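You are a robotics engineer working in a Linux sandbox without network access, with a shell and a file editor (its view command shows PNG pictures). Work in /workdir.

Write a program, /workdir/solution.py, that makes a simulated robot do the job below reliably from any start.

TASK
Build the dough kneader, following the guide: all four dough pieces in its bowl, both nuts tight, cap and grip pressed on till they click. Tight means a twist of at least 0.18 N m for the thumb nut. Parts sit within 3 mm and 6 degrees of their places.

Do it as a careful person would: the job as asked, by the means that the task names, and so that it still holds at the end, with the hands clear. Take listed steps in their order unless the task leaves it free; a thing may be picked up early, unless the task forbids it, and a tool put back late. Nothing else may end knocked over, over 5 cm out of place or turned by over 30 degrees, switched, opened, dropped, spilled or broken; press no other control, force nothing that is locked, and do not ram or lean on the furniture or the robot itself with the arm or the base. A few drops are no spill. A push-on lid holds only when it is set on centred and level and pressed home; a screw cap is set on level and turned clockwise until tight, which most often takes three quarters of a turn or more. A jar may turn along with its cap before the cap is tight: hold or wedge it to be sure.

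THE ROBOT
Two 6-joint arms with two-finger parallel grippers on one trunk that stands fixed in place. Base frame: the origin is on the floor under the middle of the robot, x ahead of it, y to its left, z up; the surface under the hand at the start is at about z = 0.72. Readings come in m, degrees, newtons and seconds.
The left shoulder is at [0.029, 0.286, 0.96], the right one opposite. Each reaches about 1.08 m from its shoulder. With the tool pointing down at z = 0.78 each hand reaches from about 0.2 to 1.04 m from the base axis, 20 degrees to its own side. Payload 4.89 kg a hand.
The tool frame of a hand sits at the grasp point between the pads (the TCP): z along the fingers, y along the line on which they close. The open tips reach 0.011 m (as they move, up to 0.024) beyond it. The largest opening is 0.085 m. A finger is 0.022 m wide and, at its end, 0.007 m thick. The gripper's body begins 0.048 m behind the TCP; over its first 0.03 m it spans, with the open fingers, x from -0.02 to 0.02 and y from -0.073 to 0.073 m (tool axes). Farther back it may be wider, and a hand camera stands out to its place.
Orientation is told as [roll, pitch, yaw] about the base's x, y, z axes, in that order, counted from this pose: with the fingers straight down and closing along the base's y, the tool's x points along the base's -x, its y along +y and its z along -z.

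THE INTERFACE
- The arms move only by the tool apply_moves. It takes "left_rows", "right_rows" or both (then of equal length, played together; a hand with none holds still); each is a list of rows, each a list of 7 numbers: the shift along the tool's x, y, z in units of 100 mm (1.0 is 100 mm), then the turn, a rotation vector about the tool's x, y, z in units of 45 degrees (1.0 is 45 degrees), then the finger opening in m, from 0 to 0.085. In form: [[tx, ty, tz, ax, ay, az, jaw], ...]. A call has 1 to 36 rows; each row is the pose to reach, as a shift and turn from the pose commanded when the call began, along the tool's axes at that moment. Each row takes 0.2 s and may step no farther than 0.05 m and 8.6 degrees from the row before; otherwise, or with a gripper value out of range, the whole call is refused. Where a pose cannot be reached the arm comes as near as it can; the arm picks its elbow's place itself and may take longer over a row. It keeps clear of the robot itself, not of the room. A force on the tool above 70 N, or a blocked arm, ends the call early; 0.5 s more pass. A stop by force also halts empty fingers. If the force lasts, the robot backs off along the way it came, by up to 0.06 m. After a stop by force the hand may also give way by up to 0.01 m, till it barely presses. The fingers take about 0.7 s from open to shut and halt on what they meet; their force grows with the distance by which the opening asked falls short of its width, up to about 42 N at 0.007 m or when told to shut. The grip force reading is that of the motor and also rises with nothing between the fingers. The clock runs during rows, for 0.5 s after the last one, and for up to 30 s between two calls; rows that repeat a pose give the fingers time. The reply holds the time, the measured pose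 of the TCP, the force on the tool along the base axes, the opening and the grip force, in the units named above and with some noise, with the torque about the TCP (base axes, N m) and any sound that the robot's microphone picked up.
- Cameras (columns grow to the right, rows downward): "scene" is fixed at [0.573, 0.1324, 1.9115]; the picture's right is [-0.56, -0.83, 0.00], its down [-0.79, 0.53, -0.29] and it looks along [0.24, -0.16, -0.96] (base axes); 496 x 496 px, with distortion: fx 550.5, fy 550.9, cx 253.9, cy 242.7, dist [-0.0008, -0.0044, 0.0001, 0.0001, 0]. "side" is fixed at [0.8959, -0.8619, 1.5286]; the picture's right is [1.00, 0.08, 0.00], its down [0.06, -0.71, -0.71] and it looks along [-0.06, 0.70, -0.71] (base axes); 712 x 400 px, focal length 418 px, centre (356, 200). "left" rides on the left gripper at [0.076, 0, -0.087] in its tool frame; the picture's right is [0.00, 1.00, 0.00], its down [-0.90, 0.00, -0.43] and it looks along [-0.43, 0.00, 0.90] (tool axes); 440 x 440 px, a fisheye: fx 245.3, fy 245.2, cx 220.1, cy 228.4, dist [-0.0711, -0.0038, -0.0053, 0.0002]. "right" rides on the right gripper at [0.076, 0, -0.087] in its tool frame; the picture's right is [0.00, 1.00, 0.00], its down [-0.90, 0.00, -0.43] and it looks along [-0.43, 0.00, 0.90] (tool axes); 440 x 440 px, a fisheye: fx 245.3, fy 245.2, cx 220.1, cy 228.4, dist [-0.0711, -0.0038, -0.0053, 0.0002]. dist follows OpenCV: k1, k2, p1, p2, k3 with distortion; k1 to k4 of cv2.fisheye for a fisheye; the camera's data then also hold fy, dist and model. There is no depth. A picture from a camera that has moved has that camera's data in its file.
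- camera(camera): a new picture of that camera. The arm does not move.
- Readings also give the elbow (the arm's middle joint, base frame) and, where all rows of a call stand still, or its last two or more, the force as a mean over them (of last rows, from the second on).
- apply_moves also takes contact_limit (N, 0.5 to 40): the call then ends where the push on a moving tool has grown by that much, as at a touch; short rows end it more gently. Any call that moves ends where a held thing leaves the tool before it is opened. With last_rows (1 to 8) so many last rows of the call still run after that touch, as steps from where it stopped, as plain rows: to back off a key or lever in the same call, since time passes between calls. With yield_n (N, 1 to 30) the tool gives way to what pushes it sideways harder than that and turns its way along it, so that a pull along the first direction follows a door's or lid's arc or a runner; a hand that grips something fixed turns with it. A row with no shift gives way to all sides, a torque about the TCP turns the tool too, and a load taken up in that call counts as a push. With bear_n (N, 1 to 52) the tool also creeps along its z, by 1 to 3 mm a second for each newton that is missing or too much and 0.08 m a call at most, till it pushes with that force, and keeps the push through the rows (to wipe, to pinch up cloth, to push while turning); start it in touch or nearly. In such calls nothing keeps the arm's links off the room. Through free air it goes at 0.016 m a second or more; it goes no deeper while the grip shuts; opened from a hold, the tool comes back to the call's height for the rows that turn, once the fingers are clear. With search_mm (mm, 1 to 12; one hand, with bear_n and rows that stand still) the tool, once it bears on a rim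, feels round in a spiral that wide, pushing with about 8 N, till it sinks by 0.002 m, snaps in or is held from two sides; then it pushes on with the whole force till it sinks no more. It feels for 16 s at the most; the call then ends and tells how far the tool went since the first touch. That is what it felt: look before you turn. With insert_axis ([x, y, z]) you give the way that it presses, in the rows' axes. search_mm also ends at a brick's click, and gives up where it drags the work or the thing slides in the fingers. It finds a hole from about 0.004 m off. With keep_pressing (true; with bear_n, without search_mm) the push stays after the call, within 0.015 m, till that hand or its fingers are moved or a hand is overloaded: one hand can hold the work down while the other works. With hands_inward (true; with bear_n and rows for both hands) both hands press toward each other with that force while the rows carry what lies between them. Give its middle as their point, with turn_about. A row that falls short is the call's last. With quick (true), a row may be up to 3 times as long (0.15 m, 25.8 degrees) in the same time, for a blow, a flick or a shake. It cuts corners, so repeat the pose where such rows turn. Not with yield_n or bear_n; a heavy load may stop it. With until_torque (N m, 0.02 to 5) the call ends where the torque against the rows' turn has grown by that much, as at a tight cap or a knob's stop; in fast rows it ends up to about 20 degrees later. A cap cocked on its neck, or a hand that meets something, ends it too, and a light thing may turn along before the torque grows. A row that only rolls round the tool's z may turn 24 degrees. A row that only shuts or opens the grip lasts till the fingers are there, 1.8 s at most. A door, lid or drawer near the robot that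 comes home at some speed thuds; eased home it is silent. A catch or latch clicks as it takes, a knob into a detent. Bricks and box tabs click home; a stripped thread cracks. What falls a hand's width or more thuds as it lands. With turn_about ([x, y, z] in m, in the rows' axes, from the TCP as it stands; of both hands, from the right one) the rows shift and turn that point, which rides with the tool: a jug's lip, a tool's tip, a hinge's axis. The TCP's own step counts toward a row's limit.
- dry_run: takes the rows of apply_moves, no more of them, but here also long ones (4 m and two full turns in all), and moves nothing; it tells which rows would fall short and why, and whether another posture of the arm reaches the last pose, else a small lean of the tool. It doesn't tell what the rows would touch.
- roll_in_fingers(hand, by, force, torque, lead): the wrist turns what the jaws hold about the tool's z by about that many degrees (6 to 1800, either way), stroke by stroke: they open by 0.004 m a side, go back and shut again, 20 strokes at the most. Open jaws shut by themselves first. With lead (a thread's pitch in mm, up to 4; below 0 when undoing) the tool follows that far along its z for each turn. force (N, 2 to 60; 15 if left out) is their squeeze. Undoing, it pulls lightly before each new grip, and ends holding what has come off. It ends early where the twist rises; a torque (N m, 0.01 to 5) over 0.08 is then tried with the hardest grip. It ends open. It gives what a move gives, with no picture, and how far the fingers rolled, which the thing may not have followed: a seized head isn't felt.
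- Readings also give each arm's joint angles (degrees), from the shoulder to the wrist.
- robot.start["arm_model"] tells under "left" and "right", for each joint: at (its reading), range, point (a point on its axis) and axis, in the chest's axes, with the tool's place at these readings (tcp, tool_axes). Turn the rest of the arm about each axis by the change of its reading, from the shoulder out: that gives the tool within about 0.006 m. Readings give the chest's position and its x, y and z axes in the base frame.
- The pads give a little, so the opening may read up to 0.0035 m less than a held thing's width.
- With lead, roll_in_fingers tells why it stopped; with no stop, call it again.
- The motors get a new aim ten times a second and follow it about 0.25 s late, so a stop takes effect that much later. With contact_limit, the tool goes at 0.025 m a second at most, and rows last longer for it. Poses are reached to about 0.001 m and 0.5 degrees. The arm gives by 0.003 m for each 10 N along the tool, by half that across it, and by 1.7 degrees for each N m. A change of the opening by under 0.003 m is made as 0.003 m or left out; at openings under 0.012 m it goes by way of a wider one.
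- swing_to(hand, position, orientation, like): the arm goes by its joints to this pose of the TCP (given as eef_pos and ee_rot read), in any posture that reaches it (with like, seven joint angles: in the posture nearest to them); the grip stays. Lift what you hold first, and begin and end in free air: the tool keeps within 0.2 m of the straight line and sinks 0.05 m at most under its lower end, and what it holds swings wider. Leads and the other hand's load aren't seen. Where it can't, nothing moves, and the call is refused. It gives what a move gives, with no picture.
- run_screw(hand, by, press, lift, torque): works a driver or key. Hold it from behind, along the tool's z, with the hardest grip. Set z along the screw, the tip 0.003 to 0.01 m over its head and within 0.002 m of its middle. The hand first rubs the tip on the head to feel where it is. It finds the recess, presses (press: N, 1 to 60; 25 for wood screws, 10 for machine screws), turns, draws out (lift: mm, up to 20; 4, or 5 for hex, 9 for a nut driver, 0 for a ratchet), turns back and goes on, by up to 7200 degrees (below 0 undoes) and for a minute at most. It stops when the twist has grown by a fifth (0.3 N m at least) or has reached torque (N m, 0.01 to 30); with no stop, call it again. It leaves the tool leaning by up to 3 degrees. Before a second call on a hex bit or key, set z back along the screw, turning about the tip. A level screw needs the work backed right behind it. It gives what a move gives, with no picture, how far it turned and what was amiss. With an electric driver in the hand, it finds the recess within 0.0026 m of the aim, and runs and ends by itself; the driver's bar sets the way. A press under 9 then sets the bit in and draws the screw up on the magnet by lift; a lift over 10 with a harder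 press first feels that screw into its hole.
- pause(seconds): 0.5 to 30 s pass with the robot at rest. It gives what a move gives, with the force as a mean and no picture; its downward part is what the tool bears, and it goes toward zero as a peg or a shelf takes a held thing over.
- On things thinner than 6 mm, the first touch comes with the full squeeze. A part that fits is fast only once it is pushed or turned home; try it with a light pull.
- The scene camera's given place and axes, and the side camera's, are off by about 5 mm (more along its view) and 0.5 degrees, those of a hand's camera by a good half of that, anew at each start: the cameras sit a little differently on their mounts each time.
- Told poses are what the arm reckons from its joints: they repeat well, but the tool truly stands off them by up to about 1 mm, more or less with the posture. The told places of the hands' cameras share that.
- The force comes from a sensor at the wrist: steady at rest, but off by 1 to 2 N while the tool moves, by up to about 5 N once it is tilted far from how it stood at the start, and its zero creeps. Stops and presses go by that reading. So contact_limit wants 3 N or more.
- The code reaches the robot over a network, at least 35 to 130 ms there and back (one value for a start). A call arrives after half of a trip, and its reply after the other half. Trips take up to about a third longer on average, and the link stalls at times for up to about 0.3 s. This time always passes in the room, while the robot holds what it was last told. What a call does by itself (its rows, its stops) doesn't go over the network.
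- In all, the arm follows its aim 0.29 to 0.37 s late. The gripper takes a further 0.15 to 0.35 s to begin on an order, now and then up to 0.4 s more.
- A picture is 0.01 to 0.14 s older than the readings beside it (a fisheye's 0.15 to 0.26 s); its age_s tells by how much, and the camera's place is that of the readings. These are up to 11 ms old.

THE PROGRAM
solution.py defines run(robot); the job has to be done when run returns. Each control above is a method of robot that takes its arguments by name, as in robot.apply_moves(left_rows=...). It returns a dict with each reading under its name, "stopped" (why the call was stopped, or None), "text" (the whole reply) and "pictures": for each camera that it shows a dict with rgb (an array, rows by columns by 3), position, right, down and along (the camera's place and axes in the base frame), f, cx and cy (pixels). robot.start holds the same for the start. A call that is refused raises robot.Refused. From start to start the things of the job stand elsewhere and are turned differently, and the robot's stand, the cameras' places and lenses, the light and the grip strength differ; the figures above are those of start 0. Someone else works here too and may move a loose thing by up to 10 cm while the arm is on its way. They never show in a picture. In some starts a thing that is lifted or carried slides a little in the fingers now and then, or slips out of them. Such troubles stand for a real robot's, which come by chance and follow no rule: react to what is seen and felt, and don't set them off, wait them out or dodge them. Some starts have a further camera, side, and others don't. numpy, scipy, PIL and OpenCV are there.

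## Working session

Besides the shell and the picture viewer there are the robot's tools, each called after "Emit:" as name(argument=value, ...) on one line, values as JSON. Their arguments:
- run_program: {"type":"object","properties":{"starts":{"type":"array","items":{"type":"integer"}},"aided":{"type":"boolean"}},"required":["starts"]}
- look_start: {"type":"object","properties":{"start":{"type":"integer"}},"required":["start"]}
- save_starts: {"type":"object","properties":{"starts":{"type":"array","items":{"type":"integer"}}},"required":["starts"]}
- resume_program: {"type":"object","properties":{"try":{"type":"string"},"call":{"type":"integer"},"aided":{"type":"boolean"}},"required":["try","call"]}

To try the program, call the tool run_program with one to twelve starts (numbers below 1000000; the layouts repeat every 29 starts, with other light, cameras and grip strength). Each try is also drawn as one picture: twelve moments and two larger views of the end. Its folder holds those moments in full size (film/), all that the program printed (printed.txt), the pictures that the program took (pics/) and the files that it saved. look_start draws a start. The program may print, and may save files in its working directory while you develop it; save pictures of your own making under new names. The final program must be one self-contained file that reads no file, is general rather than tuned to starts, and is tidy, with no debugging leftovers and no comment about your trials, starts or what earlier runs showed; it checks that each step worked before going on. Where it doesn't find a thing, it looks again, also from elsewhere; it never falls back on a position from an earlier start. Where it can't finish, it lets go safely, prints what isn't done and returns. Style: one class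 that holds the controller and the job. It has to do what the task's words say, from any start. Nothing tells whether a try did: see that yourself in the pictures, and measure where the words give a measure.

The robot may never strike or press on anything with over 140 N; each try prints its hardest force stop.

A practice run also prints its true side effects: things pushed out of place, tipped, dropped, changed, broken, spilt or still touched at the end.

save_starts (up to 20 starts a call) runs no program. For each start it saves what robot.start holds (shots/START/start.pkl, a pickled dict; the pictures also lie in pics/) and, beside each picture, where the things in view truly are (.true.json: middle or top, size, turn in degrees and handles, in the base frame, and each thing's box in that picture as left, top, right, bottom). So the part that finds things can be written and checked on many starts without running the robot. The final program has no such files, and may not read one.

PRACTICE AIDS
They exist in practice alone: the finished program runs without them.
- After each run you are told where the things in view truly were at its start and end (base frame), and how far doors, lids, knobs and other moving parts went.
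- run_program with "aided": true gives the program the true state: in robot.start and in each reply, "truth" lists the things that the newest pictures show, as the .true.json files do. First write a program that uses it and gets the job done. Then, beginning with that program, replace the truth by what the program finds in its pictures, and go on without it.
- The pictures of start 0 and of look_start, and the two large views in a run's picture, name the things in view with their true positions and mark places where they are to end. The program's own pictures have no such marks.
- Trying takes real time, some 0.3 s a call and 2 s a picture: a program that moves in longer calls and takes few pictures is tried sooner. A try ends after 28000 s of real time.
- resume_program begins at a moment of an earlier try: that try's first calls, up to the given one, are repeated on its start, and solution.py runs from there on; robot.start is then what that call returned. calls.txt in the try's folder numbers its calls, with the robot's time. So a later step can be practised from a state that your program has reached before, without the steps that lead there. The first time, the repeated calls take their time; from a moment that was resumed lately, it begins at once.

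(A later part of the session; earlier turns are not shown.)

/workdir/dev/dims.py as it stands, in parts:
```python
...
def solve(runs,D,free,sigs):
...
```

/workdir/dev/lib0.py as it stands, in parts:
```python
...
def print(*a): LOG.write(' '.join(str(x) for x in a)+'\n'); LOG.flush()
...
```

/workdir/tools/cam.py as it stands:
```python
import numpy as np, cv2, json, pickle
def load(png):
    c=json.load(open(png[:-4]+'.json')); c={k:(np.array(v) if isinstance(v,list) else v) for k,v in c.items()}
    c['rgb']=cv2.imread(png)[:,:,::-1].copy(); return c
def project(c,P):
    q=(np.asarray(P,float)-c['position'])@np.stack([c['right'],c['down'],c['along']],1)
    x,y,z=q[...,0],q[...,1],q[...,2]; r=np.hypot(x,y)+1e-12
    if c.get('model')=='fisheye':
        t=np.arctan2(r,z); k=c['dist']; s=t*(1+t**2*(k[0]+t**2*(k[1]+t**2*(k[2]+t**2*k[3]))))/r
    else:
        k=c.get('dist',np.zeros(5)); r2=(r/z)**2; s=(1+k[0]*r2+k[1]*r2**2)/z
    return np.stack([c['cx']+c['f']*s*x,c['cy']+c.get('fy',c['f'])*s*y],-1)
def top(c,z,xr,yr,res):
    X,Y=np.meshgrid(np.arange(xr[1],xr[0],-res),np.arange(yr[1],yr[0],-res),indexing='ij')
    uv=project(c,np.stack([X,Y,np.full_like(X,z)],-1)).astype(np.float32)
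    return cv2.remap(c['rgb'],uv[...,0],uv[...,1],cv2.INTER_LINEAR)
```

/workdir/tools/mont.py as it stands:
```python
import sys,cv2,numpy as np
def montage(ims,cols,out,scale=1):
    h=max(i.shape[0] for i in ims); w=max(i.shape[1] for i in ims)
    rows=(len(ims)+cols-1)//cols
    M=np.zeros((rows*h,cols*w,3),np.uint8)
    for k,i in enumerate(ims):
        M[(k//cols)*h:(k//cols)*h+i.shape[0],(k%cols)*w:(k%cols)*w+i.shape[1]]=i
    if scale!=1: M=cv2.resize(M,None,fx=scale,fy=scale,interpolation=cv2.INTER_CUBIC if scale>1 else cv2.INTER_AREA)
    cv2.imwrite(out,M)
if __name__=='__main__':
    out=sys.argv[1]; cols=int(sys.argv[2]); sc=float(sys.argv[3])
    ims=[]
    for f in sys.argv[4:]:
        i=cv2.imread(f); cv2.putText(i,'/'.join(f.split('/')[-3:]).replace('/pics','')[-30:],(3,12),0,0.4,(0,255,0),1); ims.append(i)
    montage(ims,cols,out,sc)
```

View /workdir/v/a.png

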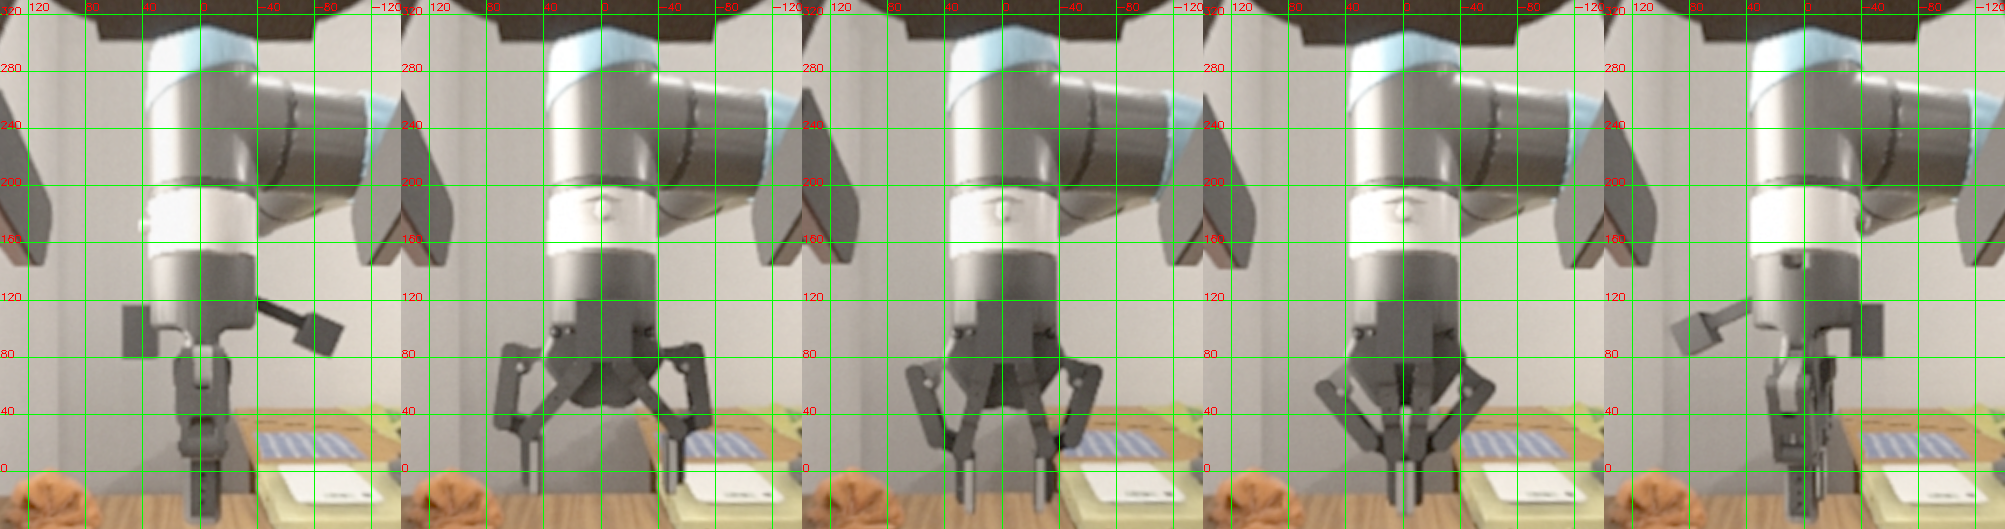

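```bash
cd /workdir; python3 - <<'E'
import pickle
s=pickle.load(open('shots/3/start.pkl','rb'))
for k,v in s.items():
    if k=='pictures':
        for c,p in v.items(): print(c,{a:(b if a!='rgb' else b.shape) for a,b in p.items()})
    elif k=='arm_model': print(v['right'])
    elif k!='text': print(k,v)
E
cat dev/dims.py | grep -n "board\|guide" | head; cat > /tmp/t.py <<'E'
import sys; sys.path.insert(0,'tools')
from cam import *; from mont import montage
ims=[]
for s in (0,1,5,9,14,24):
    c=load(f'shots/{s}/pics/000_scene.png'); ims.append(top(c,0.729,(0.2,1.3),(-1.1,0.7),0.003)[:,:,::-1])
montage(ims,3,'v/a.png',1)
E
python3 /tmp/t.py
```

```text
stopped None
time_s 0.0
left_eef_pos [0.5346, 0.1678, 1.0839]
left_ee_rot [0.0, 0.0, 0.0]
left_ft_force [0.0, 0.0, 0.0]
left_torque [0.0, 0.0, 0.0]
left_gripper_width 0.0853
left_finger_force 0.1
left_joint angles [13.5, 4.4, 0.0, 94.1, 98.5, 90.0, 13.5]
left_elbow [0.0899, 0.406, 1.3841]
right_eef_pos [0.6074, -0.4794, 1.0578]
right_ee_rot [0.0, 0.0, 0.0]
right_ft_force [0.0, 0.0, 0.0]
right_torque [0.0, 0.0, 0.0]
right_gripper_width 0.0853
right_finger_force 0.2
right_joint angles [-20.3, 6.8, 0.0, 95.3, 102.2, 90.0, -20.3]
right_elbow [0.1102, -0.4311, 1.3819]
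chest position [-0.0001, -0.0001, 0.9601]
chest axes [[1.0, 0.0, 0.0], [0.0, 1.0, 0.0], [0.0, 0.0, 1.0]]
scene {'position': array([ 0.507 , -0.1248,  1.918 ]), 'right': array([ 0.0033, -1.    ,  0.    ]), 'down': array([-0.9885, -0.0032, -0.1512]), 'along': array([ 1.512e-01,  5.000e-04, -9.885e-01]), 'f': 490.7, 'cx': 253.9, 'cy': 242.7, 'fy': 491.0, 'dist': array([-0.0008, -0.0044,  0.0001,  0.0001,  0.    ]), 'model': 'radial', 'age_s': 0.103, 'rgb': (496, 496, 3)}
right {'position': array([ 0.532 , -0.4798,  1.1443]), 'right': array([-2.6e-03,  1.0e+00, -6.0e-04]), 'down': array([0.9024, 0.0026, 0.4311]), 'along': array([ 4.311e-01,  6.000e-04, -9.024e-01]), 'f': 245.3, 'cx': 220.1, 'cy': 228.4, 'fy': 245.2, 'dist': array([-0.0711, -0.0038, -0.0053,  0.0002]), 'model': 'fisheye', 'age_s': 0.185, 'rgb': (440, 440, 3)}
left {'position': array([0.458 , 0.1679, 1.1711]), 'right': array([-1.8e-03,  1.0e+00, -5.0e-04]), 'down': array([0.9027, 0.0019, 0.4304]), 'along': array([ 4.304e-01,  4.000e-04, -9.027e-01]), 'f': 245.3, 'cx': 220.1, 'cy': 228.4, 'fy': 245.2, 'dist': array([-0.0711, -0.0038, -0.0053,  0.0002]), 'model': 'fisheye', 'age_s': 0.251, 'rgb': (440, 440, 3)}
side {'position': array([ 0.9572, -0.8467,  1.5599]), 'right': array([0.9455, 0.3256, 0.    ]), 'down': array([ 0.239 , -0.694 , -0.6791]), 'along': array([-0.2211,  0.6421, -0.734 ]), 'f': 364.6, 'cx': 356.0, 'cy': 200.0, 'age_s': 0.117, 'rgb': (400, 712, 3)}
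{'at': [-20.27, 6.84, 0.0, 95.29, 102.19, 90.02, -20.31], 'range': [[-170.0, 170.0], [-95.0, 112.0], [0.0, 0.0], [2.0, 164.0], [-66.0, 273.0], [-170.0, 170.0], [-175.0, 175.0]], 'point': [[0.06, -0.42, 0.0], [0.1078, -0.2905, 0.0], [0.1078, -0.2905, 0.0], [0.1099, -0.431, 0.422], [0.4694, -0.5637, 0.3396], [0.5134, -0.4446, 0.3396], [0.6073, -0.4793, 0.2397]], 'axis': [[0.0, 0.0, 1.0], [0.3464, 0.9381, 0.0], [0.0, 0.0, 0.0], [0.3464, 0.9381, 0.0], [-0.3464, -0.9381, 0.0], [-0.9381, 0.3464, -0.001], [0.0008, -0.0007, -1.0]], 'slides': [False, False, False, False, False, False, False], 'tcp': [0.6074, -0.4794, 0.0977], 'tool_axes': [[-1.0, -0.0008, -0.0008], [-0.0008, 1.0, -0.0007], [0.0008, -0.0007, -1.0]]}
```

View /workdir/v/a.png

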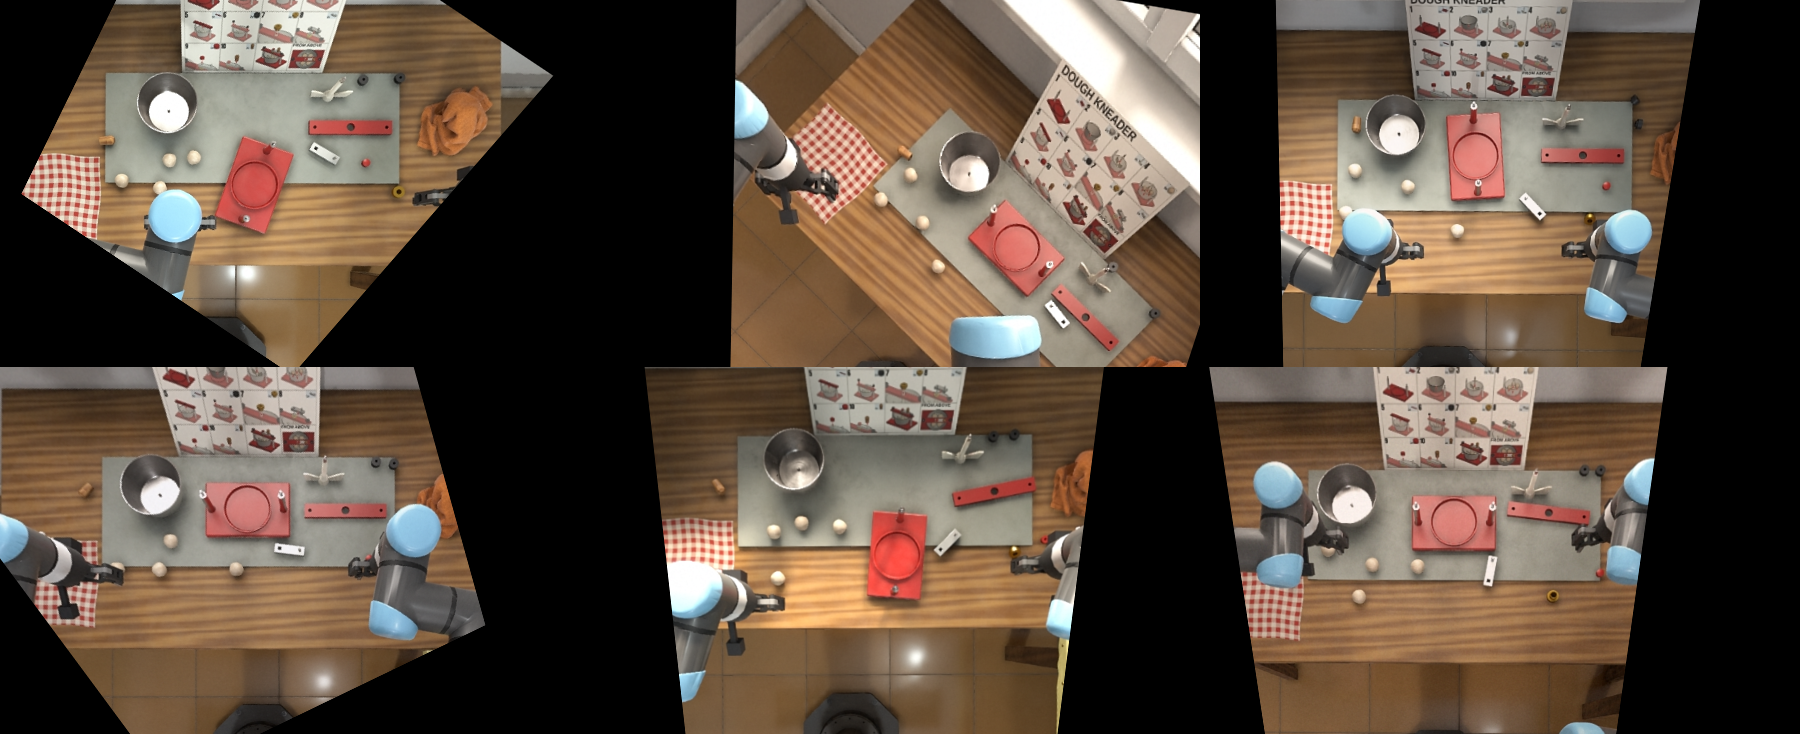

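```bash
mkdir -p /workdir/src; cd /workdir; cat > src/a_geom.py <<'E'
"""Builds the dough kneader, following its guide.

The parts are found by fitting their outlines to pictures of the hand cameras. Grasps and paths are
planned against a height map of what was found, and each step is checked by touch and by sight.
Lengths are in metres and angles in degrees, except that shapes are written in millimetres.
"""
import itertools
from types import SimpleNamespace

import cv2
import numpy as np
from scipy.spatial.transform import Rotation

MM = 0.001
X, Y, Z = np.eye(3)
HANDS = ("right", "left")
TABLE_HEIGHT = 0.72
BOARD_SIZE = np.array([0.335, 0.89, 0.009])


# ---------------------------------------------------------------- poses (4 x 4 matrices)

def frame(position=(0, 0, 0), axes=np.eye(3)):
    pose = np.eye(4)
    pose[:3, :3], pose[:3, 3] = axes, position
    return pose


def shift(x, y, z):
    return frame((x, y, z))


def turn(axis, degrees):
    return frame(axes=cv2.Rodrigues(np.radians(degrees) * np.asarray(axis, float))[0])


def inverse(pose):
    return frame(-pose[:3, :3].T @ pose[:3, 3], pose[:3, :3].T)


def carry(pose, points):
    return points @ pose[:3, :3].T + pose[:3, 3]


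def rotation_vector(pose):
    return Rotation.from_matrix(pose[:3, :3]).as_rotvec(degrees=True)


def unit(vectors):
    return vectors / (np.linalg.norm(vectors, axis=-1, keepdims=True) + 1e-12)


def angle_between(a, b):
    return np.degrees(np.arccos(np.clip(unit(a) @ unit(b), -1, 1)))


def heading(vector):
    return np.degrees(np.arctan2(vector[1], vector[0]))


def lean(pose):
    return angle_between(pose[:3, 2], Z)


def aligned(pose, axis):
    """The pose, turned the shortest way about its origin so that its z lies along the axis."""
    normal = np.cross(pose[:3, 2], axis)
    swing = turn(unit(normal), angle_between(pose[:3, 2], axis))
    return frame(pose[:3, 3], (swing @ pose)[:3, :3])


def lattice(*ranges):
    return np.stack(np.meshgrid(*ranges, indexing="ij"), -1)


# ---------------------------------------------------------------- shapes

def lathe(*levels, x=0, hole=False):
    """A round solid, from levels of (height, radius)."""
    rows = [(z, x, r, r) for z, r in levels]
    return SimpleNamespace(levels=np.array(rows) * MM, round=True, hole=hole)


def block(*levels, hole=False):
    """A square solid, from levels of (height, first x, last x, half width)."""
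    rows = [(z, (a + b) / 2, abs(b - a) / 2, half) for z, a, b, half in levels]
    return SimpleNamespace(levels=np.array(rows) * MM, round=False, hole=hole)


def inside(solids, points):
    result = np.zeros(points.shape[:-1], bool)
    for solid in solids:
        heights = solid.levels[:, 0]
        margin = 0.05 * MM if solid.hole else -0.05 * MM
        within = (points[..., 2] > heights[0] - margin) & (points[..., 2] < heights[-1] + margin)
        x, y, z = points[within].T
        middle, half_x, half_y = (np.interp(z, heights, column) for column in solid.levels.T[1:])
        if solid.round:
            within[within] = np.hypot(x - middle, y) < half_x + margin
        else:
            within[within] = (abs(x - middle) < half_x + margin) & (abs(y) < half_y + margin)
        result = result & ~within if solid.hole else result | within
    return result


def mesh_edges(solid, step):
    """The edges of a solid's mesh: their two ends and the normals of the two faces that meet."""
    z, middle, half_x, half_y = solid.levels.T[..., None]
    if solid.round:
        sides = int(np.clip(2 * np.pi * half_x.max() / step, 28, 120))
        angles = np.arange(sides) * 2 * np.pi / sides
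        across, along = np.cos(angles), np.sin(angles)
    else:
        across, along = np.array([[1, -1, -1, 1], [1, 1, -1, -1]])
    corner = np.stack([middle + half_x * across, half_y * along, z + 0 * across], -1)
    following = np.roll(corner, -1, 1)
    side = following - corner
    faces = unit(np.cross(side[:-1] + side[1:], np.diff(corner, axis=0)))
    lid = np.broadcast_to(Z, faces[:1].shape)
    closed = np.concatenate([-lid, faces, lid])
    rings = np.stack([corner, following, closed[:-1], closed[1:]], -2)
    ribs = np.stack([corner[:-1], corner[1:], np.roll(faces, 1, 1), faces], -2)
    return np.concatenate([rings, ribs]).reshape(-1, 4, 3)


def shape(*solids, step=2 * MM):
    """Solids (a hole cuts those before it), with samples of their edges and of their surface."""
    edges = np.concatenate([mesh_edges(solid, step) for solid in solids])
    lengths = np.linalg.norm(edges[:, 1] - edges[:, 0], axis=1)
    counts = np.ceil(lengths / step).astype(int)
    start, end, first, second = np.repeat(edges, counts, 0).transpose(1, 0, 2)
    part = np.concatenate([(np.arange(n) + 0.5) / n for n in counts])[:, None]
    points = start + part * (end - start)
    around = inside(solids, points[:, None] + 0.3 * MM * lattice(*[(-1, 1)] * 3).reshape(-1, 3))
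    real = around.any(1) & ~around.all(1)
    low, high = points[real].min(0), points[real].max(0)
    grid = lattice(*(np.arange(a + step / 4, b, step) for a, b in zip(low, high)))
    full = np.pad(inside(solids, grid), 1)
    core = np.all([np.roll(full, way, axis) for way in (-1, 1) for axis in range(3)], 0)
    cloud = np.concatenate([points[real], grid[(full & ~core)[1:-1, 1:-1, 1:-1]]])
    return SimpleNamespace(
        solids=solids, points=points[real], spans=((end - start) / np.repeat(counts, counts)[:, None])[real],
        first=first[real], second=second[real], sharp=(np.sum(first * second, 1) < 0.7)[real],
        cloud=cloud, centre=(low + high) / 2, radius=np.linalg.norm(high - low) / 2)


def blade(side):
    return block((2.5, 12 * side, 52.6 * side, 2.3), (17.2, 12 * side, 55.3 * side, 2.3),
                 (39.7, 47.6 * side, 59.4 * side, 2.3))


POST_X = 106
CRANK_PIN_X = 61.5
SHAPES = {
    "board": shape(block((0, -167.5, 167.5, 445), (9, -167.5, 167.5, 445)), step=8 * MM),
    "base": shape(
        block((2, -125, 125, 80), (17.7, -125, 125, 80)),
        lathe((17.7, 70), (26, 70)), lathe((20, 65.5), (26, 65.5), hole=True),
        *[lathe((17.7, 9), (114, 9), (114, 3.6), (138, 3.6), x=x) for x in (-POST_X, POST_X)], step=3 * MM),
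    "bowl": shape(
        lathe((0, 62), (80, 84)), lathe((4.5, 59.5), (80, 81.5), hole=True),
        lathe((4.5, 3.5), (19.5, 3.5)), step=3 * MM),
    "paddle": shape(
        lathe((0, 16), (18, 12.8), (18, 7.1), (112.6, 7.1)), blade(1), blade(-1),
        block((112.6, -4.4, 4.4, 4.4), (127.7, -4.4, 4.4, 4.4)), lathe((127.7, 2.1), (136, 2.1))),
    "dough": shape(lathe(*[(16 - 16 * np.cos(a), 19.5 * np.sin(a)) for a in np.radians(np.arange(10, 171, 16))])),
    "bar": shape(
        block((0, -122, 122, 20), (12, -122, 122, 20)), lathe((0, 11.7), (12, 11.7), hole=True),
        *[lathe((0, 4.6), (12, 4.6), x=x, hole=True) for x in (-POST_X, POST_X)], step=3 * MM),
    "nut": shape(lathe((0, 8.9), (5, 8.9), (5, 13.9), (18, 13.9)), lathe((0, 3.8), (18, 3.8), hole=True)),
    "bush": shape(lathe((0, 10.9), (11, 10.9), (11, 17), (21, 17)), lathe((0, 8.7), (21, 7.3), hole=True)),
    "crank": shape(
        block((0, -13, 75.7, 13), (14.7, -13, 75.7, 13)), block((0, -5, 5, 5), (14.7, -5, 5, 5), hole=True),
        lathe((14.7, 3.4), (35.5, 3.4), x=CRANK_PIN_X)),
    "cap": shape(
        lathe((0, 11), (11.5, 11), (13, 9.6), (14.3, 6), (15, 1)), lathe((0, 3.5), (9, 2.5), hole=True), step=1.5 * MM),
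    "grip": shape(
        lathe((0, 11), (35.8, 13.4), (39.5, 12.2), (43, 7.7)), lathe((0, 5.4), (22, 3.6), hole=True)),
}


# ---------------------------------------------------------------- the robot's build

UPPER_ARM, FOREARM, WRIST_OFFSET, WRIST_LINK, TOOL_LENGTH = 0.425, 0.392, 0.134, 0.1, 0.242
JOINT_LIMITS = np.array([[-160, -90, 9, -60, 15, -170], [160, 108, 155, 268, 165, 170]])
CAMERA_PLACE = np.array([0.076, 0, -0.087])
CAMERA_PITCH = 25.5
TOOL_DOWN = turn(Y, 180)


def arm_side(hand):
    """+1 for the right arm and -1 for the left, and where its first two joint axes cross."""
    side = 1 if hand == "right" else -1
    return side, np.array([0.06, -0.42 * side, 0.96])


def arm_pose(hand, joints):
    """The tool's pose, and the elbow and the wrist's joints, at these joint angles."""
    side, shoulder = arm_side(hand)
    pan, lift, bend, wrist, swing, roll = np.radians(joints)
    out = np.array([np.cos(pan), side * np.sin(pan), 0])
    across = side * np.array([-out[1], out[0], 0])
    elbow = shoulder + UPPER_ARM * (np.sin(lift) * out + np.cos(lift) * Z)
    first = elbow + FOREARM * (np.sin(lift + bend) * out + np.cos(lift + bend) * Z)
    pitch = lift + bend - wrist
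    link = np.cos(pitch) * out - np.sin(pitch) * Z
    second = first + WRIST_OFFSET * across
    third = second + WRIST_LINK * link
    z = np.cos(swing) * across - np.sin(swing) * (np.cos(pitch) * Z + np.sin(pitch) * out)
    x = -np.cos(roll) * link - side * np.sin(roll) * np.cross(z, link)
    tool = frame(third + TOOL_LENGTH * z, np.stack([x, np.cross(z, x), z], 1))
    return tool, np.array([elbow, first, second, third])


def arm_joints(hand, tool):
    """The joint angles for a tool pose, elbow up, or None where it is out of reach."""
    side, shoulder = arm_side(hand)
    x, z = tool[:3, 0], tool[:3, 2]
    third = tool[:3, 3] - TOOL_LENGTH * z - shoulder
    radius = np.hypot(third[0], third[1])
    if radius < 0.25:
        return None
    pan = np.arctan2(third[1], third[0]) - side * np.arcsin(WRIST_OFFSET / radius)
    out = np.array([np.cos(pan), np.sin(pan), 0])
    pitch = np.arctan2(-z @ out, -z[2])
    link = np.cos(pitch) * out - np.sin(pitch) * Z
    first = third - WRIST_LINK * link
    ahead, above = first @ out, first[2]
    cosine = (ahead ** 2 + above ** 2 - UPPER_ARM ** 2 - FOREARM ** 2) / (2 * UPPER_ARM * FOREARM)
    if abs(cosine) > 1:
        return None
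    bend = np.arccos(cosine)
    lift = np.arctan2(ahead, above) - np.arctan2(FOREARM * np.sin(bend), UPPER_ARM + FOREARM * cosine)
    swing = np.arccos(np.clip(side * (z[1] * out[0] - z[0] * out[1]), -1, 1))
    roll = side * np.arctan2(link @ tool[:3, 1], -link @ x)
    return np.degrees([side * pan, lift, bend, lift + bend - pitch, swing, roll])


def within_limits(joints):
    return joints is not None and bool(np.all((joints >= JOINT_LIMITS[0]) & (joints <= JOINT_LIMITS[1])))


def fingertip(opening):
    """How far the fingertips reach beyond the TCP."""
    return np.interp(opening, [0, 0.03, 0.05, 0.07, 0.085], [0.0241, 0.0237, 0.021, 0.0165, 0.0111])


def finger_pieces(opening):
    """The pad and the linkage of each finger, as convex pieces: corners in the tool's frame."""
    inner, tip = opening / 2 / MM, fingertip(opening) / MM
    knee_y, knee_z = np.interp(opening, [0, 0.085], [64, 73]), np.interp(opening, [0, 0.085], [-56, -84])
    outlines = [
        (11, [(inner, tip), (inner + 8, tip), (inner + 13, tip - 38), (inner, tip - 38)]),
        (19, [(inner + 6, tip - 33), (inner + 31, tip - 38), (knee_y, knee_z), (12, -80)])]
    return [np.array([(x, side * y, z) for x in (-half, half) for y, z in outline]) * MM
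            for side in (-1, 1) for half, outline in outlines]


def body_pieces():
    """The gripper's body, the box on its back and its camera, like finger_pieces."""
    boxes = [(-20, 20, 38, -100, -46), (-38, 38, 38, -200, -100), (-56, -30, 19, -118, -78), (30, 102, 15, -122, -79)]
    return [np.array([(x, y, z) for x in (x0, x1) for y, z in ((-half, z0), (half, z0), (half, z1), (-half, z1))]) * MM
            for x0, x1, half, z0, z1 in boxes]


def skin(piece, step):
    """Points on the faces of a six-sided piece."""
    corners = piece.reshape(2, 4, 3)[:, [0, 1, 3, 2]].reshape(2, 2, 2, 3)
    counts = [int(np.linalg.norm(np.diff(corners, axis=k), axis=-1).max() / step) + 2 for k in range(3)]
    parts = lattice(*(np.linspace(0, 1, n) for n in counts)).reshape(-1, 3)
    parts = parts[((parts == 0) | (parts == 1)).any(1)]
    weights = np.stack([1 - parts, parts], -1)
    return np.einsum("ni,nj,nk,ijkd->nd", *weights.transpose(1, 0, 2), corners)
E
cat > src/b_vis.py <<'E'


# ---------------------------------------------------------------- pictures

SIGHT_STEPS = np.array([0.5, 1, 2, 3.5, 5, 7, 10, 13, 17, 22, 28, 35, 44, 55, 68, 84, 104, 130]) * MM


def make_view(picture, tool=None, opening=None, mount=None):
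    """A picture with its camera. A hand camera's told place is corrected by the shared `mount`."""
    told = frame(picture["position"], np.stack([picture[k] for k in ("right", "down", "along")], 1))
    rgb = np.asarray(picture["rgb"], np.uint8)
    view = SimpleNamespace(
        told=told, mount=np.eye(4) if mount is None else mount, tool=tool,
        image=cv2.GaussianBlur(rgb.astype(np.float32), (0, 0), 0.6),
        fisheye=picture.get("model") == "fisheye", dist=picture.get("dist", np.zeros(4)),
        focal=np.array([picture["f"], picture.get("fy", picture["f"])]),
        middle=np.array([picture["cx"], picture["cy"]]), usable=np.zeros(rgb.shape[:2], np.uint8))
    view.usable[3:-3, 3:-3] = 1
    if view.fisheye:
        pixels = lattice(np.arange(rgb.shape[0]), np.arange(rgb.shape[1]))[..., ::-1]
        view.usable[np.linalg.norm(pixels - view.middle, axis=-1) > 0.96 * picture["f"]] = 0
        for piece in finger_pieces(opening) + body_pieces()[:1]:
            outline = cv2.convexHull(project(view, carry(tool, skin(piece, 0.01))).astype(np.int32))
            cv2.fillConvexPoly(view.usable, outline, 0)
        view.usable = cv2.erode(view.usable, np.ones((9, 9), np.uint8))
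    return view


def camera_pose(view):
    return view.told @ view.mount


def project(view, points):
    camera = camera_pose(view)
    local = (points - camera[:3, 3]) @ camera[:3, :3]
    off_axis = np.hypot(local[..., 0], local[..., 1]) + 1e-12
    if view.fisheye:
        spread, terms = np.arctan2(off_axis, local[..., 2]), view.dist[:4]
    else:
        spread, terms = np.minimum(off_axis / np.maximum(local[..., 2], 1e-6), 2), view.dist[:2]
    bent = spread * np.polyval([*terms[::-1], 1], spread ** 2)
    return view.middle + view.focal * local[..., :2] * (bent / off_axis)[..., None]


def sample(image, pixels):
    return cv2.remap(image, pixels.astype(np.float32), None, cv2.INTER_LINEAR)


def in_picture(view, pixels):
    height, width = view.usable.shape
    columns, rows = np.moveaxis(np.rint(pixels).astype(int), -1, 0)
    return view.usable[rows.clip(0, height - 1), columns.clip(0, width - 1)] > 0


def hidden(thing, points, eye):
    """Which points the thing hides from the eye."""
    local, eye = carry(inverse(thing.pose), points), carry(inverse(thing.pose), eye)
    ways = unit(eye - local)
    to_centre = thing.shape.centre - local
    ahead = np.sum(to_centre * ways, 1)
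    passing = np.linalg.norm(to_centre - np.maximum(ahead, 0)[:, None] * ways, axis=1) < thing.shape.radius
    if passing.any():
        steps = SIGHT_STEPS[SIGHT_STEPS < ahead.max() + thing.shape.radius]
        rays = local[passing, None] + steps[:, None] * ways[passing, None]
        passing[passing] = inside(thing.shape.solids, rays).any(1)
    return passing


def outline(thing, eye, others=()):
    """Indices of the edge samples that show from the eye: sharp edges and silhouettes."""
    form = thing.shape
    ways = carry(inverse(thing.pose), eye) - form.points
    grazing = np.sum(ways * form.first, 1) * np.sum(ways * form.second, 1) < 0
    shown = np.flatnonzero(form.sharp | grazing)
    for cover in (thing, *others):
        if len(shown):
            shown = shown[~hidden(cover, carry(thing.pose, form.points[shown]), eye)]
    return shown


def find_edges(view, pixels, normals, width):
    """For each point, the offset along its normal to the likeliest edge, and that edge's support (0 to 1)."""
    offsets = np.arange(-int(2.5 * width + 2), int(2.5 * width + 2) + 0.1, 0.5)
    line = pixels[:, None] + offsets[:, None] * normals[:, None]
    aside = (normals[:, ::-1] * [1, -1])[:, None]
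    before, middle, after = (sample(view.image, line + k * aside) for k in (-1, 0, 1))
    profile = (before + middle + after) / 3
    across = np.linalg.norm(profile[:, 2:] - profile[:, :-2], axis=2)
    along = np.linalg.norm(after - before, axis=2)[:, 2:-2] / 2
    slope = across[:, 1:-1]
    contrast = np.maximum(slope - along - 1, 0) / (profile[:, 2:-2].mean(2) + 40)
    peak = (slope >= across[:, :-2]) & (slope > across[:, 2:])
    rise, bend = across[:, :-2] - across[:, 2:], across[:, :-2] - 2 * slope + across[:, 2:]
    places = offsets[2:-2] + 0.25 * np.clip(rise / np.minimum(bend, -1e-6), -1, 1)
    support = peak * contrast / (contrast + 0.06) * np.exp(-0.5 * (places / width) ** 2)
    best = np.arange(len(pixels)), support.argmax(1)
    return places[best], support[best]


def edge_terms(thing, view, shown, width):
    """How the thing's edges lie against the picture's, and how that changes as they move."""
    points = carry(thing.pose, thing.shape.points[shown])
    pixels = project(view, points + 1e-4 * np.eye(4, 3, -1)[:, None])
    seen = in_picture(view, pixels[0])
    if seen.sum() < 5:
        return None
    slopes = (pixels[1:] - pixels[0])[:, seen] / 1e-4
    spans = np.einsum("nk,knd->nd", thing.shape.spans[shown][seen] @ thing.pose[:3, :3].T, slopes)
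    normals = unit(spans)[:, ::-1] * [1, -1]
    offsets, support = find_edges(view, pixels[0, seen], normals, width)
    return SimpleNamespace(
        points=points[seen], slopes=np.einsum("nd,knd->nk", normals, slopes), offsets=offsets,
        support=support, lengths=np.minimum(np.linalg.norm(spans, axis=1), 4))


def twist_slopes(terms, pivot):
    """The edges' change with a shift and with a turn about the pivot."""
    return np.hstack([terms.slopes, np.cross(terms.points - pivot, terms.slopes)])


def twisted(pose, twist, pivot):
    return frame(pivot + twist[:3]) @ turn(twist[3:], np.degrees(1)) @ frame(-pivot) @ pose


def centre(thing):
    return carry(thing.pose, thing.shape.centre)


def make_thing(kind, pose):
    return SimpleNamespace(kind=kind, shape=SHAPES[kind], pose=pose, score=0.0, match=0.0)


def fit(thing, views, widths=(6, 3, 1.5, 1), others=(), freedom=np.eye(6), give=(0.01, 0.3)):
    """Moves the thing till its edges lie on those of the pictures, and rates the match.

    `freedom` holds, as columns, the twists that it may make; `give` is the shift (m) and the turn
    (radians) that are plausible from where it starts.
    """
    stiffness = np.diag(np.repeat(give, 3) ** -2.0) * 20
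    moved = np.zeros(6)
    for width in widths:
        shown = [outline(thing, camera_pose(view)[:3, 3], others) for view in views]
        for _ in range(2):
            pivot, normal, pull = centre(thing), stiffness.copy(), -stiffness @ moved
            found = [edge_terms(thing, view, indices, width) for view, indices in zip(views, shown)]
            found = [terms for terms in found if terms]
            for terms in found:
                slopes = twist_slopes(terms, pivot)
                weighted = slopes.T * terms.support ** 2 * terms.lengths / width
                normal += weighted @ slopes
                pull += weighted @ terms.offsets
            twist = freedom @ np.linalg.solve(freedom.T @ normal @ freedom, freedom.T @ pull)
            thing.pose = twisted(thing.pose, twist, pivot)
            moved += twist
    length = sum(terms.lengths.sum() for terms in found)
    thing.match = sum(terms.support @ terms.lengths for terms in found) / max(length, 20)
    thing.score = (thing.match - 0.25) * length
    return thing


def calibrate(things, views, widths):
    """Fits the things and the hand cameras' mounts together."""
    mounts = list({id(view.mount): view.mount for view in views}.values())
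    size = 6 * (len(things) + len(mounts))
    for width in widths:
        pairs = [(k, view, outline(thing, camera_pose(view)[:3, 3], [t for t in things[1:] if t is not thing]))
                 for k, thing in enumerate(things) for view in views]
        for _ in range(2):
            normal, pull = np.diag(np.tile(np.repeat([0.003, 0.03], 3), size // 6) ** -2.0), np.zeros(size)
            pivots = [centre(thing) for thing in things]
            for k, view, shown in pairs:
                terms = edge_terms(things[k], view, shown, width)
                if terms:
                    camera = camera_pose(view)
                    own = -twist_slopes(terms, camera[:3, 3]) @ np.kron(np.eye(2), camera[:3, :3])
                    slopes = np.hstack([twist_slopes(terms, pivots[k]), own])
                    m = len(things) + [mount is view.mount for mount in mounts].index(True)
                    slots = np.r_[6 * k:6 * k + 6, 6 * m:6 * m + 6]
                    weighted = slopes.T * terms.support ** 2 * terms.lengths / width
                    normal[np.ix_(slots, slots)] += weighted @ slopes
                    pull[slots] += weighted @ terms.offsets
            twists = np.linalg.solve(normal, pull).reshape(-1, 6)
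            for thing, twist, pivot in zip(things, twists, pivots):
                thing.pose = twisted(thing.pose, twist, pivot)
            for mount, twist in zip(mounts, twists[len(things):]):
                mount[:] = mount @ twisted(np.eye(4), twist, np.zeros(3))


def find_board(views):
    """The work board: a grey rectangle in a surround of wood. Its x points away from the robot."""
    cell = 0.01
    reach = np.arange(-1.0, 1.0, cell)
    length, width = np.rint(BOARD_SIZE[:2] / cell).astype(int)
    middle = np.array([0.7, -0.2, TABLE_HEIGHT])
    best = (-np.inf, None)
    points = lattice(reach, reach, [BOARD_SIZE[2]])[:, :, 0] + middle
    total, count = np.zeros((2, len(reach), len(reach)), np.float32)
    for view in views:
        pixels = project(view, points)
        colour, seen = sample(cv2.blur(view.image, (3, 3)), pixels) + 5, in_picture(view, pixels)
        total += seen * np.clip(np.log(colour[..., 0] / colour[..., 2]), 0, 0.8)
        count += seen
    warmth = np.dstack([total / np.maximum(count, 1), count > 0]).astype(np.float32)
    for yaw in np.arange(-90, 90, 1.5):
        spun = carry(turn(Z, yaw), points - middle)
        turned = sample(warmth, (spun[..., 1::-1] - reach[0]) / cell)
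        inner, core, outer = (cv2.boxFilter(turned, -1, (width + k, length + k), normalize=False) for k in (0, -8, 8))
        rim, surround = inner - core, outer - inner
        score = surround[..., 0] / (surround[..., 1] + 100) - (rim[..., 0] + 50) / (rim[..., 1] + 100)
        score -= 0.5 * inner[..., 0] / (inner[..., 1] + 1)
        place = np.unravel_index(score.argmax(), score.shape)
        if score[place] > best[0]:
            best = score[place], frame((spun[place] + middle) * [1, 1, 0] + TABLE_HEIGHT * Z) @ turn(Z, yaw)
    return fit(make_thing("board", best[1]), views, (5, 3, 2), freedom=np.eye(6)[:, [0, 1, 5]])
E
cat > tools/off.py <<'E'
import sys,pickle,json,glob,time,numpy as np,cv2
sys.path.insert(0,'/workdir/tools')
from mont import montage
src=''.join(open(f'/workdir/src/{n}.py').read() for n in sorted(f[13:-3] for f in glob.glob('/workdir/src/[a-d]_*.py')))
open('/tmp/allsrc.py','w').write(src); sys.path.insert(0,'/tmp')
from allsrc import *
def tool_of(r,h): return frame(r[h+'_eef_pos'],Rotation.from_euler('xyz',r[h+'_ee_rot'],degrees=True).as_matrix())@TOOL_DOWN
def draw(view,things,scale=2,box=None,others=True):
    im=cv2.resize(view.image.clip(0,255).astype(np.uint8)[:,:,::-1],None,fx=scale,fy=scale,interpolation=cv2.INTER_CUBIC)
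    for t in things:
        sh=outline(t,camera_pose(view)[:3,3],[o for o in things if o is not t and o.kind!='board'] if others else ())
        if len(sh)==0: continue
        px=project(view,carry(t.pose,t.shape.points[sh])); px=px[in_picture(view,px)]
        for p in (px+.5)*scale-.5: 
            im[int(round(p[1])),int(round(p[0]))]=(0,255,0)
            if scale<=2: im[int(round(p[1]))+1,int(round(p[0]))]=(0,255,0)
    if box is not None:
        c=(project(view,box[0])*scale).astype(int); r=box[1]
        im=cv2.copyMakeBorder(im,r,r,r,r,0); c=np.clip(c,0,440*scale); im=im[c[1]:c[1]+2*r,c[0]:c[0]+2*r]
    return im
E
cat > /tmp/t.py <<'E'
import sys; sys.path.insert(0,'/workdir/tools')
import time; t=time.time()
from off import *
print(time.time()-t,{k:(len(s.points),len(s.cloud)) for k,s in SHAPES.items()})
ims=[]
for s in range(29):
    r=pickle.load(open(f'shots/{s}/start.pkl','rb'))
    V=[make_view(p,*((tool_of(r,c),0.085) if c in HANDS else ())) for c,p in r['pictures'].items()]
    for h in HANDS:
        T=tool_of(r,h); q=arm_joints(h,T); assert abs(q-np.array(r[h+'_joint angles'])[[0,1,3,4,5,6]]).max()<0.6,q; assert abs(arm_pose(h,q)[0]-T).max()<1e-6
    t=time.time(); b=find_board(V); print(s,b.pose[:2,3].round(3),round(heading(b.pose[:3,0]),1),round(b.match,2),round(time.time()-t,2),end=' | ')
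    if s<2:
        for v in V[1:3]: im=draw(v,[b],1); im[v.usable==0]=im[v.usable==0]//2+np.array([80,0,0],np.uint8); ims.append(im)
montage(ims,4,'v/a.png')
E
python3 /tmp/t.py
```

```text
0.9267551898956299 {'board': (624, 5286), 'base': (4944, 16243), 'bowl': (7756, 14250), 'paddle': (3900, 6577), 'dough': (2562, 3366), 'bar': (904, 3536), 'nut': (1125, 1692), 'bush': (1530, 2309), 'crank': (700, 2684), 'cap': (1356, 2002), 'grip': (1568, 2503)}
0 [ 0.922 -0.045] -0.0 0.52 0.37 | 1 [ 0.552 -0.544] -45.1 0.58 0.38 | 2 [ 0.823 -0.146] 0.1 0.47 0.37 | 3 [ 0.824 -0.094] 0.1 0.6 0.35 | 4 [ 0.825 -0.102] -0.2 0.47 0.37 | 5 [0.459 0.817] 83.1 0.37 0.35 | 6 [ 0.778 -0.098] -0.2 0.58 0.37 | 7 [-0.01  -0.129] 0.0 0.57 0.36 | 8 [ 0.823 -0.103] 0.1 0.59 0.37 | 9 [ 0.875 -0.042] -0.0 0.6 0.36 | 10 [ 0.55  -0.549] -45.0 0.58 0.39 | 11 [ 0.827 -0.05 ] 0.5 0.6 0.33 | 12 [-0.014 -0.067] 0.0 0.53 0.31 | 13 [ 0.975 -1.248] 34.5 0.29 0.31 | 14 [ 0.931 -0.155] 0.2 0.53 0.34 | 15 [ 0.823 -0.102] 0.2 0.55 0.34 | 16 [ 0.924 -0.052] -0.2 0.45 0.38 | 17 [ 0.929 -0.046] 0.0 0.58 0.37 | 18 [ 0.874 -0.105] -0.1 0.5 0.37 | 19 [ 0.01 -0.07] -0.0 0.37 0.29 | 20 [ 0.828 -0.095] 0.1 0.52 0.36 | 21 [-0.279  0.165] 89.3 0.58 0.3 | 22 [ 0.767 -0.095] 0.7 0.63 0.38 | 23 [ 0.824 -0.148] -0.3 0.6 0.37 | 24 [ 0.823 -0.046] -0.3 0.57 0.39 | 25 [ 0.823 -0.055] 0.2 0.62 0.4 | 26 [ 0.875 -0.094] -0.1 0.59 0.36 | 27 [ 0.833 -0.091] -0.3 0.52 0.34 | 28 [ 0.934 -0.045] -0.5 0.4 0.36 | 
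```

View /workdir/v/a.png

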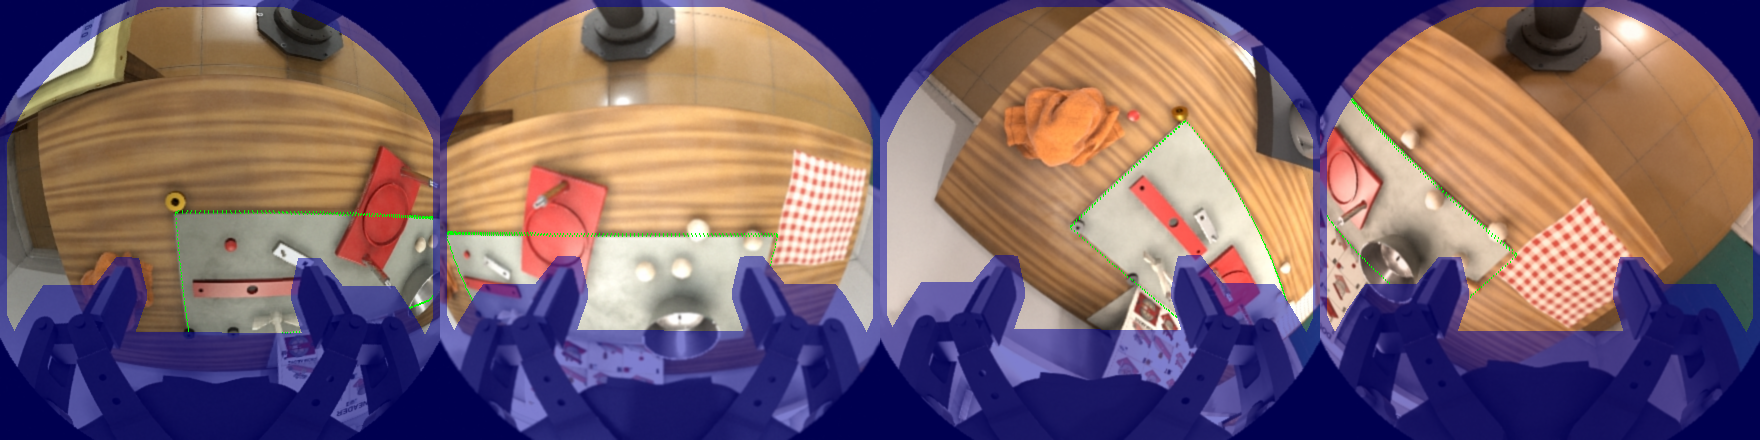

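```bash
cd /workdir; python3 - <<'E'
p='src/b_vis.py'; s=open(p).read()
s=s.replace('''        for piece in finger_pieces(opening) + body_pieces()[:1]:
            outline = cv2.convexHull(project(view, carry(tool, skin(piece, 0.01))).astype(np.int32))
            cv2.fillConvexPoly(view.usable, outline, 0)
        view.usable = cv2.erode(view.usable, np.ones((9, 9), np.uint8))
''','''        gripper = np.concatenate([skin(piece, 1.5 * MM) for piece in finger_pieces(opening) + body_pieces()[:1]])
        columns, rows = project(view, carry(tool, gripper)).clip(0, len(rgb) - 1).astype(int).T
        view.usable[rows, columns] = 0
        view.usable = cv2.erode(view.usable, np.ones((9, 9), np.uint8))
''')
a=s.index('def find_board')
s=s[:a]+'''def find_board(views):
    """The work board: a grey rectangle in a surround of wood. Its x points away from the robot."""
    cell = 0.01
    reach = np.arange(-1.3, 1.3, cell)
    points = lattice(reach, reach, [TABLE_HEIGHT])[:, :, 0]
    total, count = np.zeros((2, len(reach), len(reach)), np.float32)
    for view in views:
        pixels = project(view, points)
        colour, seen = sample(cv2.blur(view.image, (3, 3)), pixels) + 5, in_picture(view, pixels)
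        total += seen * np.clip((np.log(colour[..., 0] / colour[..., 2]) - 0.4) / 0.2, -1, 1)
        count += seen
    wooden = total / np.maximum(count, 1)
    depth, length = np.rint(BOARD_SIZE[:2] / cell).astype(int)
    ahead = (points[..., 0] > 0.4) & (points[..., 0] < 1.1) & (abs(points[..., 1]) < 0.5)
    choices = []
    for yaw in np.arange(-90, 90, 1.5):
        spun = carry(turn(Z, yaw), points)
        turned = sample(wooden, (spun[..., 1::-1] - reach[0]) / cell)
        core, inner, outer = (cv2.boxFilter(turned, -1, (length + k, depth + k), normalize=False) for k in (-8, 0, 8))
        score = np.where(ahead, (outer - inner) - (inner - core) - 0.2 * core, -np.inf)
        place = np.unravel_index(score.argmax(), score.shape)
        choices.append((score[place], frame(spun[place]) @ turn(Z, yaw)))
    board = make_thing("board", max(choices, key=lambda choice: choice[0])[1])
    return fit(board, views, (5, 3, 2), freedom=np.eye(6)[:, [0, 1, 5]])
'''
open(p,'w').write(s)
E
python3 /tmp/t.py
```

```text
0.46644043922424316 {'board': (624, 5286), 'base': (4944, 16243), 'bowl': (7756, 14250), 'paddle': (3900, 6577), 'dough': (2562, 3366), 'bar': (904, 3536), 'nut': (1125, 1692), 'bush': (1530, 2309), 'crank': (700, 2684), 'cap': (1356, 2002), 'grip': (1568, 2503)}
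0 [ 0.922 -0.051] -0.0 0.52 0.35 | 1 [ 0.552 -0.544] -45.0 0.58 0.34 | 2 [ 0.823 -0.146] 0.0 0.47 0.35 | 3 [ 0.824 -0.094] 0.1 0.59 0.4 | 4 [ 0.825 -0.102] -0.2 0.48 0.42 | 5 [ 0.829 -0.155] 0.1 0.57 0.38 | 6 [ 0.778 -0.098] -0.1 0.58 0.38 | 7 [ 0.825 -0.145] -0.0 0.61 0.37 | 8 [ 0.823 -0.103] 0.1 0.59 0.36 | 9 [ 0.875 -0.042] 0.0 0.58 0.39 | 10 [ 0.548 -0.55 ] -45.0 0.57 0.42 | 11 [ 0.829 -0.05 ] 0.4 0.57 0.37 | 12 [ 0.776 -0.152] 0.3 0.54 0.35 | 13 [ 0.872 -0.098] 0.1 0.63 0.39 | 14 [ 0.931 -0.155] 0.2 0.53 0.37 | 15 [ 0.823 -0.102] 0.1 0.54 0.38 | 16 [ 0.937 -0.052] -0.3 0.35 0.36 | 17 [ 0.929 -0.046] 0.0 0.57 0.37 | 18 [ 0.874 -0.105] -0.0 0.5 0.38 | 19 [ 0.831 -0.05 ] -0.1 0.59 0.39 | 20 [ 0.828 -0.092] 0.1 0.51 0.38 | 21 [ 0.828 -0.093] -0.3 0.5 0.38 | 22 [ 0.767 -0.095] 0.7 0.63 0.38 | 23 [ 0.824 -0.148] -0.3 0.6 0.36 | 24 [ 0.823 -0.046] -0.3 0.57 0.39 | 25 [ 0.823 -0.055] 0.2 0.62 0.36 | 26 [ 0.875 -0.094] -0.1 0.58 0.37 | 27 [ 0.832 -0.091] -0.3 0.51 0.36 | 28 [ 0.934 -0.046] -0.5 0.4 0.4 | 
```

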